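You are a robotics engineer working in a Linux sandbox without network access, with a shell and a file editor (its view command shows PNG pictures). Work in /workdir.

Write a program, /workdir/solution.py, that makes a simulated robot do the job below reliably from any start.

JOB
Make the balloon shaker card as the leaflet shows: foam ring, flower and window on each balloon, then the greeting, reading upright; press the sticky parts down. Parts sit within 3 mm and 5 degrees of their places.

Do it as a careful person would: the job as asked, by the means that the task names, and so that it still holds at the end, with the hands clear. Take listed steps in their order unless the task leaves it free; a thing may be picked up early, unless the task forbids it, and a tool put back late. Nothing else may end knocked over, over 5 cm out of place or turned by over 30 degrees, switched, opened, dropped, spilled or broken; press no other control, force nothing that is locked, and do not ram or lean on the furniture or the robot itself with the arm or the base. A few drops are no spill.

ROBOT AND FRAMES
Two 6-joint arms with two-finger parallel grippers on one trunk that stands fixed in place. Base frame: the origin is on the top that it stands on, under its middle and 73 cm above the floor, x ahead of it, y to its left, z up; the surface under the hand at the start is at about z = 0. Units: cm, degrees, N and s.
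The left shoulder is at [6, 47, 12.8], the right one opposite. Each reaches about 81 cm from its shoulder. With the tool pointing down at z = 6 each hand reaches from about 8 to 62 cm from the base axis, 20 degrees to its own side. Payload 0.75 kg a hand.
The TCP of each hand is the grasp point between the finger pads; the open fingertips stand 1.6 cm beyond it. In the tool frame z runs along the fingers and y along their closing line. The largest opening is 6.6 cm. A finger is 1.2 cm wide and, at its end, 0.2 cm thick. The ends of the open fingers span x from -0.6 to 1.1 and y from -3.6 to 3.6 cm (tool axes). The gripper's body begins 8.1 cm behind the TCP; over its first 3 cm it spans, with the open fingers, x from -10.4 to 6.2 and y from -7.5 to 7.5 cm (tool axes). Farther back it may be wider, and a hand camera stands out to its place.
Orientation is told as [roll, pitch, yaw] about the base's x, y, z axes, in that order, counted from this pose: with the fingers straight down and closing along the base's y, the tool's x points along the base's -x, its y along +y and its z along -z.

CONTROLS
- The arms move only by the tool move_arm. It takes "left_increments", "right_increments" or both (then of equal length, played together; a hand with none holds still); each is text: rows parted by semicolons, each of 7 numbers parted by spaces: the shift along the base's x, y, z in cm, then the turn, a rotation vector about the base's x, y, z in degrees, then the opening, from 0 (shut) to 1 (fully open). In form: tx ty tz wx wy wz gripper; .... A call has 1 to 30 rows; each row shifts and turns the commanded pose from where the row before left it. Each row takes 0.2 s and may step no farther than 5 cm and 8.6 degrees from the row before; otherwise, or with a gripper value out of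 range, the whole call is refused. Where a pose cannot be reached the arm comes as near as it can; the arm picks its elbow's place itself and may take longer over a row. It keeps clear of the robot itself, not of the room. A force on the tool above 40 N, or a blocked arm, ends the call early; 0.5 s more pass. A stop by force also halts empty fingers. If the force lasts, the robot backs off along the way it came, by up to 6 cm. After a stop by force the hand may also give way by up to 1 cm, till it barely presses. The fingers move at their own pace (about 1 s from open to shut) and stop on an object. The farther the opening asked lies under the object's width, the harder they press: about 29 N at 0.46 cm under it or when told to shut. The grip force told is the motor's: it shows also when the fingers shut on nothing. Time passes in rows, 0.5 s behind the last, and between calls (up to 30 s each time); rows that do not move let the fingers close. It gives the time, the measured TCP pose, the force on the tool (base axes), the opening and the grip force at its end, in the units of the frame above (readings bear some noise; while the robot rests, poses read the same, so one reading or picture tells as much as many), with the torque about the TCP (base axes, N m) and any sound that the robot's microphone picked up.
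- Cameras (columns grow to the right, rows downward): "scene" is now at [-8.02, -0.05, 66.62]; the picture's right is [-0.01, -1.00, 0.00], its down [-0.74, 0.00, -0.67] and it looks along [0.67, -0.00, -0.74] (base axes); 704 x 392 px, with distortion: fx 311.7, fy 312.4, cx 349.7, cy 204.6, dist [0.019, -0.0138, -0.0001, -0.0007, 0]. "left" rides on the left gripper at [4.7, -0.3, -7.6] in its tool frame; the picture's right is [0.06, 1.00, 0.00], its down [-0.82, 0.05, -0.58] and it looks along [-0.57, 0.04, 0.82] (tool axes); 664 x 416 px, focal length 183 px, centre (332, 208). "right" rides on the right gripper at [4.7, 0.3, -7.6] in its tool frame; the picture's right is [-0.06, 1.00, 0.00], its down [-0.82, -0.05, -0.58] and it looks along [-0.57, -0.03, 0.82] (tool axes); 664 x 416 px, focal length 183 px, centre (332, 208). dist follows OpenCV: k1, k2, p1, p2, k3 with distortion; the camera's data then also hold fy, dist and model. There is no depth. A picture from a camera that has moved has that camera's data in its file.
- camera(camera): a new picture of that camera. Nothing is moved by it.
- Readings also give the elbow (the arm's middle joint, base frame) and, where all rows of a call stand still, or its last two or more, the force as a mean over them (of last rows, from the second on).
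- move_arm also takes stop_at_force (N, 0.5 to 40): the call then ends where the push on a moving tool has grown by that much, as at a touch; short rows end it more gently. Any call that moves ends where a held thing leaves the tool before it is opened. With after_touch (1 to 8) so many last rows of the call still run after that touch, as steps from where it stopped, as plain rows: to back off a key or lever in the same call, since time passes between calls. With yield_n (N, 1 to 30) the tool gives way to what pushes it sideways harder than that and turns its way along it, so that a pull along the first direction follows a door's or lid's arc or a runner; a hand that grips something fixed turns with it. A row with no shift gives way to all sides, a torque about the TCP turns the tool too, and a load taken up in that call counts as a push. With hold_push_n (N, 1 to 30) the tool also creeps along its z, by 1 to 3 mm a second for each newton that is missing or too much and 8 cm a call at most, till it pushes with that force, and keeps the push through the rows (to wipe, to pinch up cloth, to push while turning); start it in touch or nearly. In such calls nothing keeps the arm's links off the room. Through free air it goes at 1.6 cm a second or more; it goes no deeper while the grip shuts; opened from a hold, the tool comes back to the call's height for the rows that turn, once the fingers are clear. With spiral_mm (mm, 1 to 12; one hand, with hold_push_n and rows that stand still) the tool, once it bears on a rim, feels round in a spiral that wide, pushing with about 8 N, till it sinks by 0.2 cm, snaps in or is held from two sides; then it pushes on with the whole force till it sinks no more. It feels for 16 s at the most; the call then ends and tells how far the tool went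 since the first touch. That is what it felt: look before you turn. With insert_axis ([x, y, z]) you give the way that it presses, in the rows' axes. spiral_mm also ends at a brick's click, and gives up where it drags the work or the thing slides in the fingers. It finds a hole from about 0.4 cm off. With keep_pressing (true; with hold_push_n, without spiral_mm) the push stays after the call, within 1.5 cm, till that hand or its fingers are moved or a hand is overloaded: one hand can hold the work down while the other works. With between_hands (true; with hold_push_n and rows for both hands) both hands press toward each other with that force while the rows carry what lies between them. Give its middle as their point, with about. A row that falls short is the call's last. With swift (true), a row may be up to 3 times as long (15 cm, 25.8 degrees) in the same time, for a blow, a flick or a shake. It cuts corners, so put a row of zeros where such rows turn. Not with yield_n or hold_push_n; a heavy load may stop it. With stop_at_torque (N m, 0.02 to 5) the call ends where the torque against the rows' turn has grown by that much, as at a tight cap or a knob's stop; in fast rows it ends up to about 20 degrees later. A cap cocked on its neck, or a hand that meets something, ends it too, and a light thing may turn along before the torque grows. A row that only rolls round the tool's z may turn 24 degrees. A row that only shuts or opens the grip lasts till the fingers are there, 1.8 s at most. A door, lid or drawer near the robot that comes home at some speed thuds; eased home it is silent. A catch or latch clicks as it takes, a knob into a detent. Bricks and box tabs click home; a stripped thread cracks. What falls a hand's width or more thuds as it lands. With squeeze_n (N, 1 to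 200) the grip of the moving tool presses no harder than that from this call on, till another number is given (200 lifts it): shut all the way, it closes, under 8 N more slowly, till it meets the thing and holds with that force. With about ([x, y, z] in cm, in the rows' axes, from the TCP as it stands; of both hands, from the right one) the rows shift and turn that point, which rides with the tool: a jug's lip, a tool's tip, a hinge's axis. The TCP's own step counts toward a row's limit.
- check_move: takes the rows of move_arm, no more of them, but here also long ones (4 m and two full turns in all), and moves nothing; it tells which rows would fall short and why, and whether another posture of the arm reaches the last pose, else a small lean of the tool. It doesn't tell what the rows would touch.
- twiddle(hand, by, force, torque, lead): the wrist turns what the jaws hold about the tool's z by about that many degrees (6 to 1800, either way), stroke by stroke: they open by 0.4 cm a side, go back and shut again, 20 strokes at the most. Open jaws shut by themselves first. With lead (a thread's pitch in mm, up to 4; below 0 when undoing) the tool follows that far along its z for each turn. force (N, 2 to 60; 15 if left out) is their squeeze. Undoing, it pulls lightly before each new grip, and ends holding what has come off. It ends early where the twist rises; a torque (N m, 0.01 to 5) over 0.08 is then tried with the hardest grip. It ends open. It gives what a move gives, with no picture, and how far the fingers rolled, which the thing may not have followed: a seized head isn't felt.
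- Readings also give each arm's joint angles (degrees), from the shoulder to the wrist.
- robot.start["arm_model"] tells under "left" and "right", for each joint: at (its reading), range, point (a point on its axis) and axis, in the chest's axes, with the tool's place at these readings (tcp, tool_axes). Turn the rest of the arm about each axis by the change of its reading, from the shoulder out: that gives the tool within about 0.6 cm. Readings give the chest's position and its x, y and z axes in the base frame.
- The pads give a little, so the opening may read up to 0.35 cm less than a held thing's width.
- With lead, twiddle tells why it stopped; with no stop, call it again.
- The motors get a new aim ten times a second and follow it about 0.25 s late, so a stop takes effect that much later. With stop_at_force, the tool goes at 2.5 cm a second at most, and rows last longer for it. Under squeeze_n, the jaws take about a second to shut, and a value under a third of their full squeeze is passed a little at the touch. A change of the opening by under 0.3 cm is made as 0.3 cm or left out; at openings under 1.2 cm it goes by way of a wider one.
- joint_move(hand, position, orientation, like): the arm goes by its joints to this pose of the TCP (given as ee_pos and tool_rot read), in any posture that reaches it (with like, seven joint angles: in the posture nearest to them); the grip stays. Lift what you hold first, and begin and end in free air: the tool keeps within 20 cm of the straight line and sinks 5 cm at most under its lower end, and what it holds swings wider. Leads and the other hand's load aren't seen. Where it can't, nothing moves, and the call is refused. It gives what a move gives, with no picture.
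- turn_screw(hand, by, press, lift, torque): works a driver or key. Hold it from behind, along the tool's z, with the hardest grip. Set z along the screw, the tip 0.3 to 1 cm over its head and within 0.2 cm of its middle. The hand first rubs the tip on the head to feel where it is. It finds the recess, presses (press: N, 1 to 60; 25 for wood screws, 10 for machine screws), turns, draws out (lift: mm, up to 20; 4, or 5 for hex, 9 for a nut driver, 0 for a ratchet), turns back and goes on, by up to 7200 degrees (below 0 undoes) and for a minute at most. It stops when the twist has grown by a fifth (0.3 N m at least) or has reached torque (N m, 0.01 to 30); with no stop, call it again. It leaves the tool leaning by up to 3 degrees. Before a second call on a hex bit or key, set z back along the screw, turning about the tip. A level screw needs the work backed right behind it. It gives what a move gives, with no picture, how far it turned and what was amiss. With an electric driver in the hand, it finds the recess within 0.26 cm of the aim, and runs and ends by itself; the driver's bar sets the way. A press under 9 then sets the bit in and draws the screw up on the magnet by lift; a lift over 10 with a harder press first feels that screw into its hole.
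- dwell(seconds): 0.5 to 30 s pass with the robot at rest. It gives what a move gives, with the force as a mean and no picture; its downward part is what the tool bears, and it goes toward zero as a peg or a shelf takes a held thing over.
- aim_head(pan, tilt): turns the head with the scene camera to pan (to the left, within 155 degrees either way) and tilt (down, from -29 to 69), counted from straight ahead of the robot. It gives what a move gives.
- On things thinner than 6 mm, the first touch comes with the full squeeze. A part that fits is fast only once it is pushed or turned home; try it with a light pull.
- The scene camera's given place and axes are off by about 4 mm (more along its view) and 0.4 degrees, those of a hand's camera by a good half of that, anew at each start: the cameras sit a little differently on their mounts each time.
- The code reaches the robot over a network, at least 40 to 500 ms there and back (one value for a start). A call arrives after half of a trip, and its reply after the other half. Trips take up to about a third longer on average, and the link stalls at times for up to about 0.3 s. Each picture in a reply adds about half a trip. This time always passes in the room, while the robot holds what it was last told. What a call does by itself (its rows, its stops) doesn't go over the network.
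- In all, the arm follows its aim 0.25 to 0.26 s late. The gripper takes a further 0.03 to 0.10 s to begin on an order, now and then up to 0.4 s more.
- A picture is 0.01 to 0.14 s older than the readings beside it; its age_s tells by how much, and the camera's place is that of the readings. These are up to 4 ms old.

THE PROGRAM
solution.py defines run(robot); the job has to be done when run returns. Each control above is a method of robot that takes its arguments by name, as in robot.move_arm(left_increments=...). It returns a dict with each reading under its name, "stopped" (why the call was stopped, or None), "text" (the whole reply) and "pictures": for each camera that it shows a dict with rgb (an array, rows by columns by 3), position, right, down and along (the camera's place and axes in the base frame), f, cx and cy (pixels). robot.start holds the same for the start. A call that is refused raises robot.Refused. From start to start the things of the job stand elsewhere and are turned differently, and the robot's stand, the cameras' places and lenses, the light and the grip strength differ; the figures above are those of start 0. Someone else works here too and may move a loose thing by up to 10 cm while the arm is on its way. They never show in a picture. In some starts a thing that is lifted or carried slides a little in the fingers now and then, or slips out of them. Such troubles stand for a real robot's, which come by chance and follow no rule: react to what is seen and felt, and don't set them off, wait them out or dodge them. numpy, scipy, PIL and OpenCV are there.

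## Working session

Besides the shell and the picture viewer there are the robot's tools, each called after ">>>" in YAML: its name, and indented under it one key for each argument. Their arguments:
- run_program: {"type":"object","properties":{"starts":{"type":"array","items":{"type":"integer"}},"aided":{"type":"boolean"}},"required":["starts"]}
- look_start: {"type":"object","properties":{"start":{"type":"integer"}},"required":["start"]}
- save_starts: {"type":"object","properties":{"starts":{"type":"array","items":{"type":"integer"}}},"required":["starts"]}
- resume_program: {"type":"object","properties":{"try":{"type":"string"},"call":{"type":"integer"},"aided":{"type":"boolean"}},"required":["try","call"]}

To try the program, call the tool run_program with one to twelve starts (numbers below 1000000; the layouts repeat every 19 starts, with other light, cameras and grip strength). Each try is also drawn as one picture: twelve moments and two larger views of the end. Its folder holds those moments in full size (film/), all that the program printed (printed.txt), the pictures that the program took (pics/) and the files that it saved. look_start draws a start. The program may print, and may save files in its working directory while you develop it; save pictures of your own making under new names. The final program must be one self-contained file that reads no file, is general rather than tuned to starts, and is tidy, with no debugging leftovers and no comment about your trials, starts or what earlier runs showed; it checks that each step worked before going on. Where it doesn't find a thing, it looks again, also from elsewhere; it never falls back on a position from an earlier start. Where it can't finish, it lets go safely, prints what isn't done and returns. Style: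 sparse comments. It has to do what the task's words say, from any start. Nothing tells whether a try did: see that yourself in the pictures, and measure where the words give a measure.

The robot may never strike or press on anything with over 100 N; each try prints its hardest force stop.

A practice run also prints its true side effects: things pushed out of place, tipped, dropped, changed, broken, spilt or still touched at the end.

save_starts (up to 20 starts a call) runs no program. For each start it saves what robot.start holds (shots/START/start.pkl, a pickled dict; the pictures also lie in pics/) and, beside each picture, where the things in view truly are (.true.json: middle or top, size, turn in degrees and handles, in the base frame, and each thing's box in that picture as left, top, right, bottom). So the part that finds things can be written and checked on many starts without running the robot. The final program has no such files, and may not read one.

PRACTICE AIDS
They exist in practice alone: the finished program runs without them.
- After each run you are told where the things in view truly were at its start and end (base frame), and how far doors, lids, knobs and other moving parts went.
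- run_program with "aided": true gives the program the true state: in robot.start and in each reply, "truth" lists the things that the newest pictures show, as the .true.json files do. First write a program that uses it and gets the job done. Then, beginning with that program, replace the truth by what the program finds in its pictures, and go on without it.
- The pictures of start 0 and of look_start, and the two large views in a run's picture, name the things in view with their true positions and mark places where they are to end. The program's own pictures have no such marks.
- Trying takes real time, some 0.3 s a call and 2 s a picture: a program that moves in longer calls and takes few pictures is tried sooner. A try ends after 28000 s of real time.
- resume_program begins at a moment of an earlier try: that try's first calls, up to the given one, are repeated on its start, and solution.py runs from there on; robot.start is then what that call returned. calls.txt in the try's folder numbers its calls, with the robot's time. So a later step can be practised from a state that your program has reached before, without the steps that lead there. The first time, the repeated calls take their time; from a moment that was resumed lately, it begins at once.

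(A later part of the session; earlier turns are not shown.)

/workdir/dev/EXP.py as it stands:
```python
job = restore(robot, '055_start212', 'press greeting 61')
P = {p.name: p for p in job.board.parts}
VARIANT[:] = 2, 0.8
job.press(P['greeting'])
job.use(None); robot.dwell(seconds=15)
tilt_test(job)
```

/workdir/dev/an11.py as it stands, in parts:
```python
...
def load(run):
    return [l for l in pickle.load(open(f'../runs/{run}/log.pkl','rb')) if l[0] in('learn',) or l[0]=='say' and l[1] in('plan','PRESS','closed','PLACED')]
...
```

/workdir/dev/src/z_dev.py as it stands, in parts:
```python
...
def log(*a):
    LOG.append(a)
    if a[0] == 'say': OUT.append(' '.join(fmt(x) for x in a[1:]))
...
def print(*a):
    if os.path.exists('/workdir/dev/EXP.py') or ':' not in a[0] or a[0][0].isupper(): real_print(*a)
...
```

>>> resume_program:
  try: "055_start212"
  call: 61
  aided: true

```text
start 212: the program ran to its end; ended at 259 s after 46 calls; force stops 0; side effects: sc ring medium is still touched; picture: runs/056_start212/film.png
truly, at the start (base frame, cm): large sticky foam ring middle [33.5, 5.5, 2.9], turned -90.0 degrees; gold flower charm middle [25.5, 21.0, 2.8], turned -90.0 degrees; pink balloon window middle [33.5, -33.0, 2.7], turned -90.0 degrees; medium sticky foam ring middle [25.5, -24.5, 2.9], turned -90.0 degrees; purple flower charm middle [33.5, -40.0, 2.8], turned -90.0 degrees; teal balloon window middle [33.5, 14.0, 2.7], turned -90.0 degrees; small sticky foam ring middle [25.5, 13.0, 2.9], turned -90.0 degrees; red flower charm middle [33.5, 21.0, 2.8], turned -90.0 degrees; orange balloon window middle [33.5, -24.5, 2.7], turned -90.0 degrees; blue greeting strip middle [25.5, -35.7, 2.8], turned -90.0 degrees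; yellow t-shirt middle [33.5, 41.6, 2.8], its own corners (two of the hem, then the upper outer ends) [[39.8, 39.8, 0.2], [36.9, 48.5, 0.2], [33.9, 51.2, 0.1], [37.9, 33.4, 0.1]], the middle of its top edge [23.5, 43.7, 0.2], 21% lying open; printed balloon card middle [29.2, -9.5, 1.8], turned -90.0 degrees; shaker card board middle [32.0, -9.5, 1.4], turned -90.0 degrees; die sandwich leaflet middle [60.8, 78.6, 13.3], turned -90.0 degrees
truly, at the end (base frame, cm): large sticky foam ring middle [33.5, 5.5, 2.9], turned -90.0 degrees; gold flower charm middle [25.5, 21.0, 2.8], turned -90.0 degrees; pink balloon window middle [33.5, -33.0, 2.7], turned -90.0 degrees; medium sticky foam ring middle [32.1, -9.9, 2.8], turned -89.0 degrees; purple flower charm middle [33.5, -40.0, 2.8], turned -90.0 degrees; teal balloon window middle [33.5, 14.0, 2.7], turned -90.0 degrees; small sticky foam ring middle [25.5, 13.0, 2.9], turned -90.0 degrees; red flower charm middle [33.5, 21.0, 2.8], turned -90.0 degrees; orange balloon window middle [33.5, -24.5, 2.7], turned -90.0 degrees; blue greeting strip middle [24.8, -9.5, 2.0], turned -90.0 degrees; shaker card board middle [32.0, -9.5, 1.4], turned -90.0 degrees; printed balloon card middle [29.2, -9.5, 1.8], turned -90.0 degrees; yellow t-shirt middle [33.5, 41.6, 2.8], its own corners (two of the hem, then the upper outer ends) [[39.8, 39.8, 0.2], [36.9, 48.5, 0.2], [33.9, 51.2, 0.1], [37.9, 33.4, 0.1]], the middle of its top edge [23.5, 43.7, 0.2], 21% lying open; shaker card leaflet middle [59.2, -4.3, 13.3], turned -93.0 degrees
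TILT [2, 0.8] low: large 2.9 gold f 2.8 pink b 2.7 purple 2.8 teal b 2.7 small 2.9 red fl 2.8 orange 2.7 blue g 2.0 printe 1.8
```

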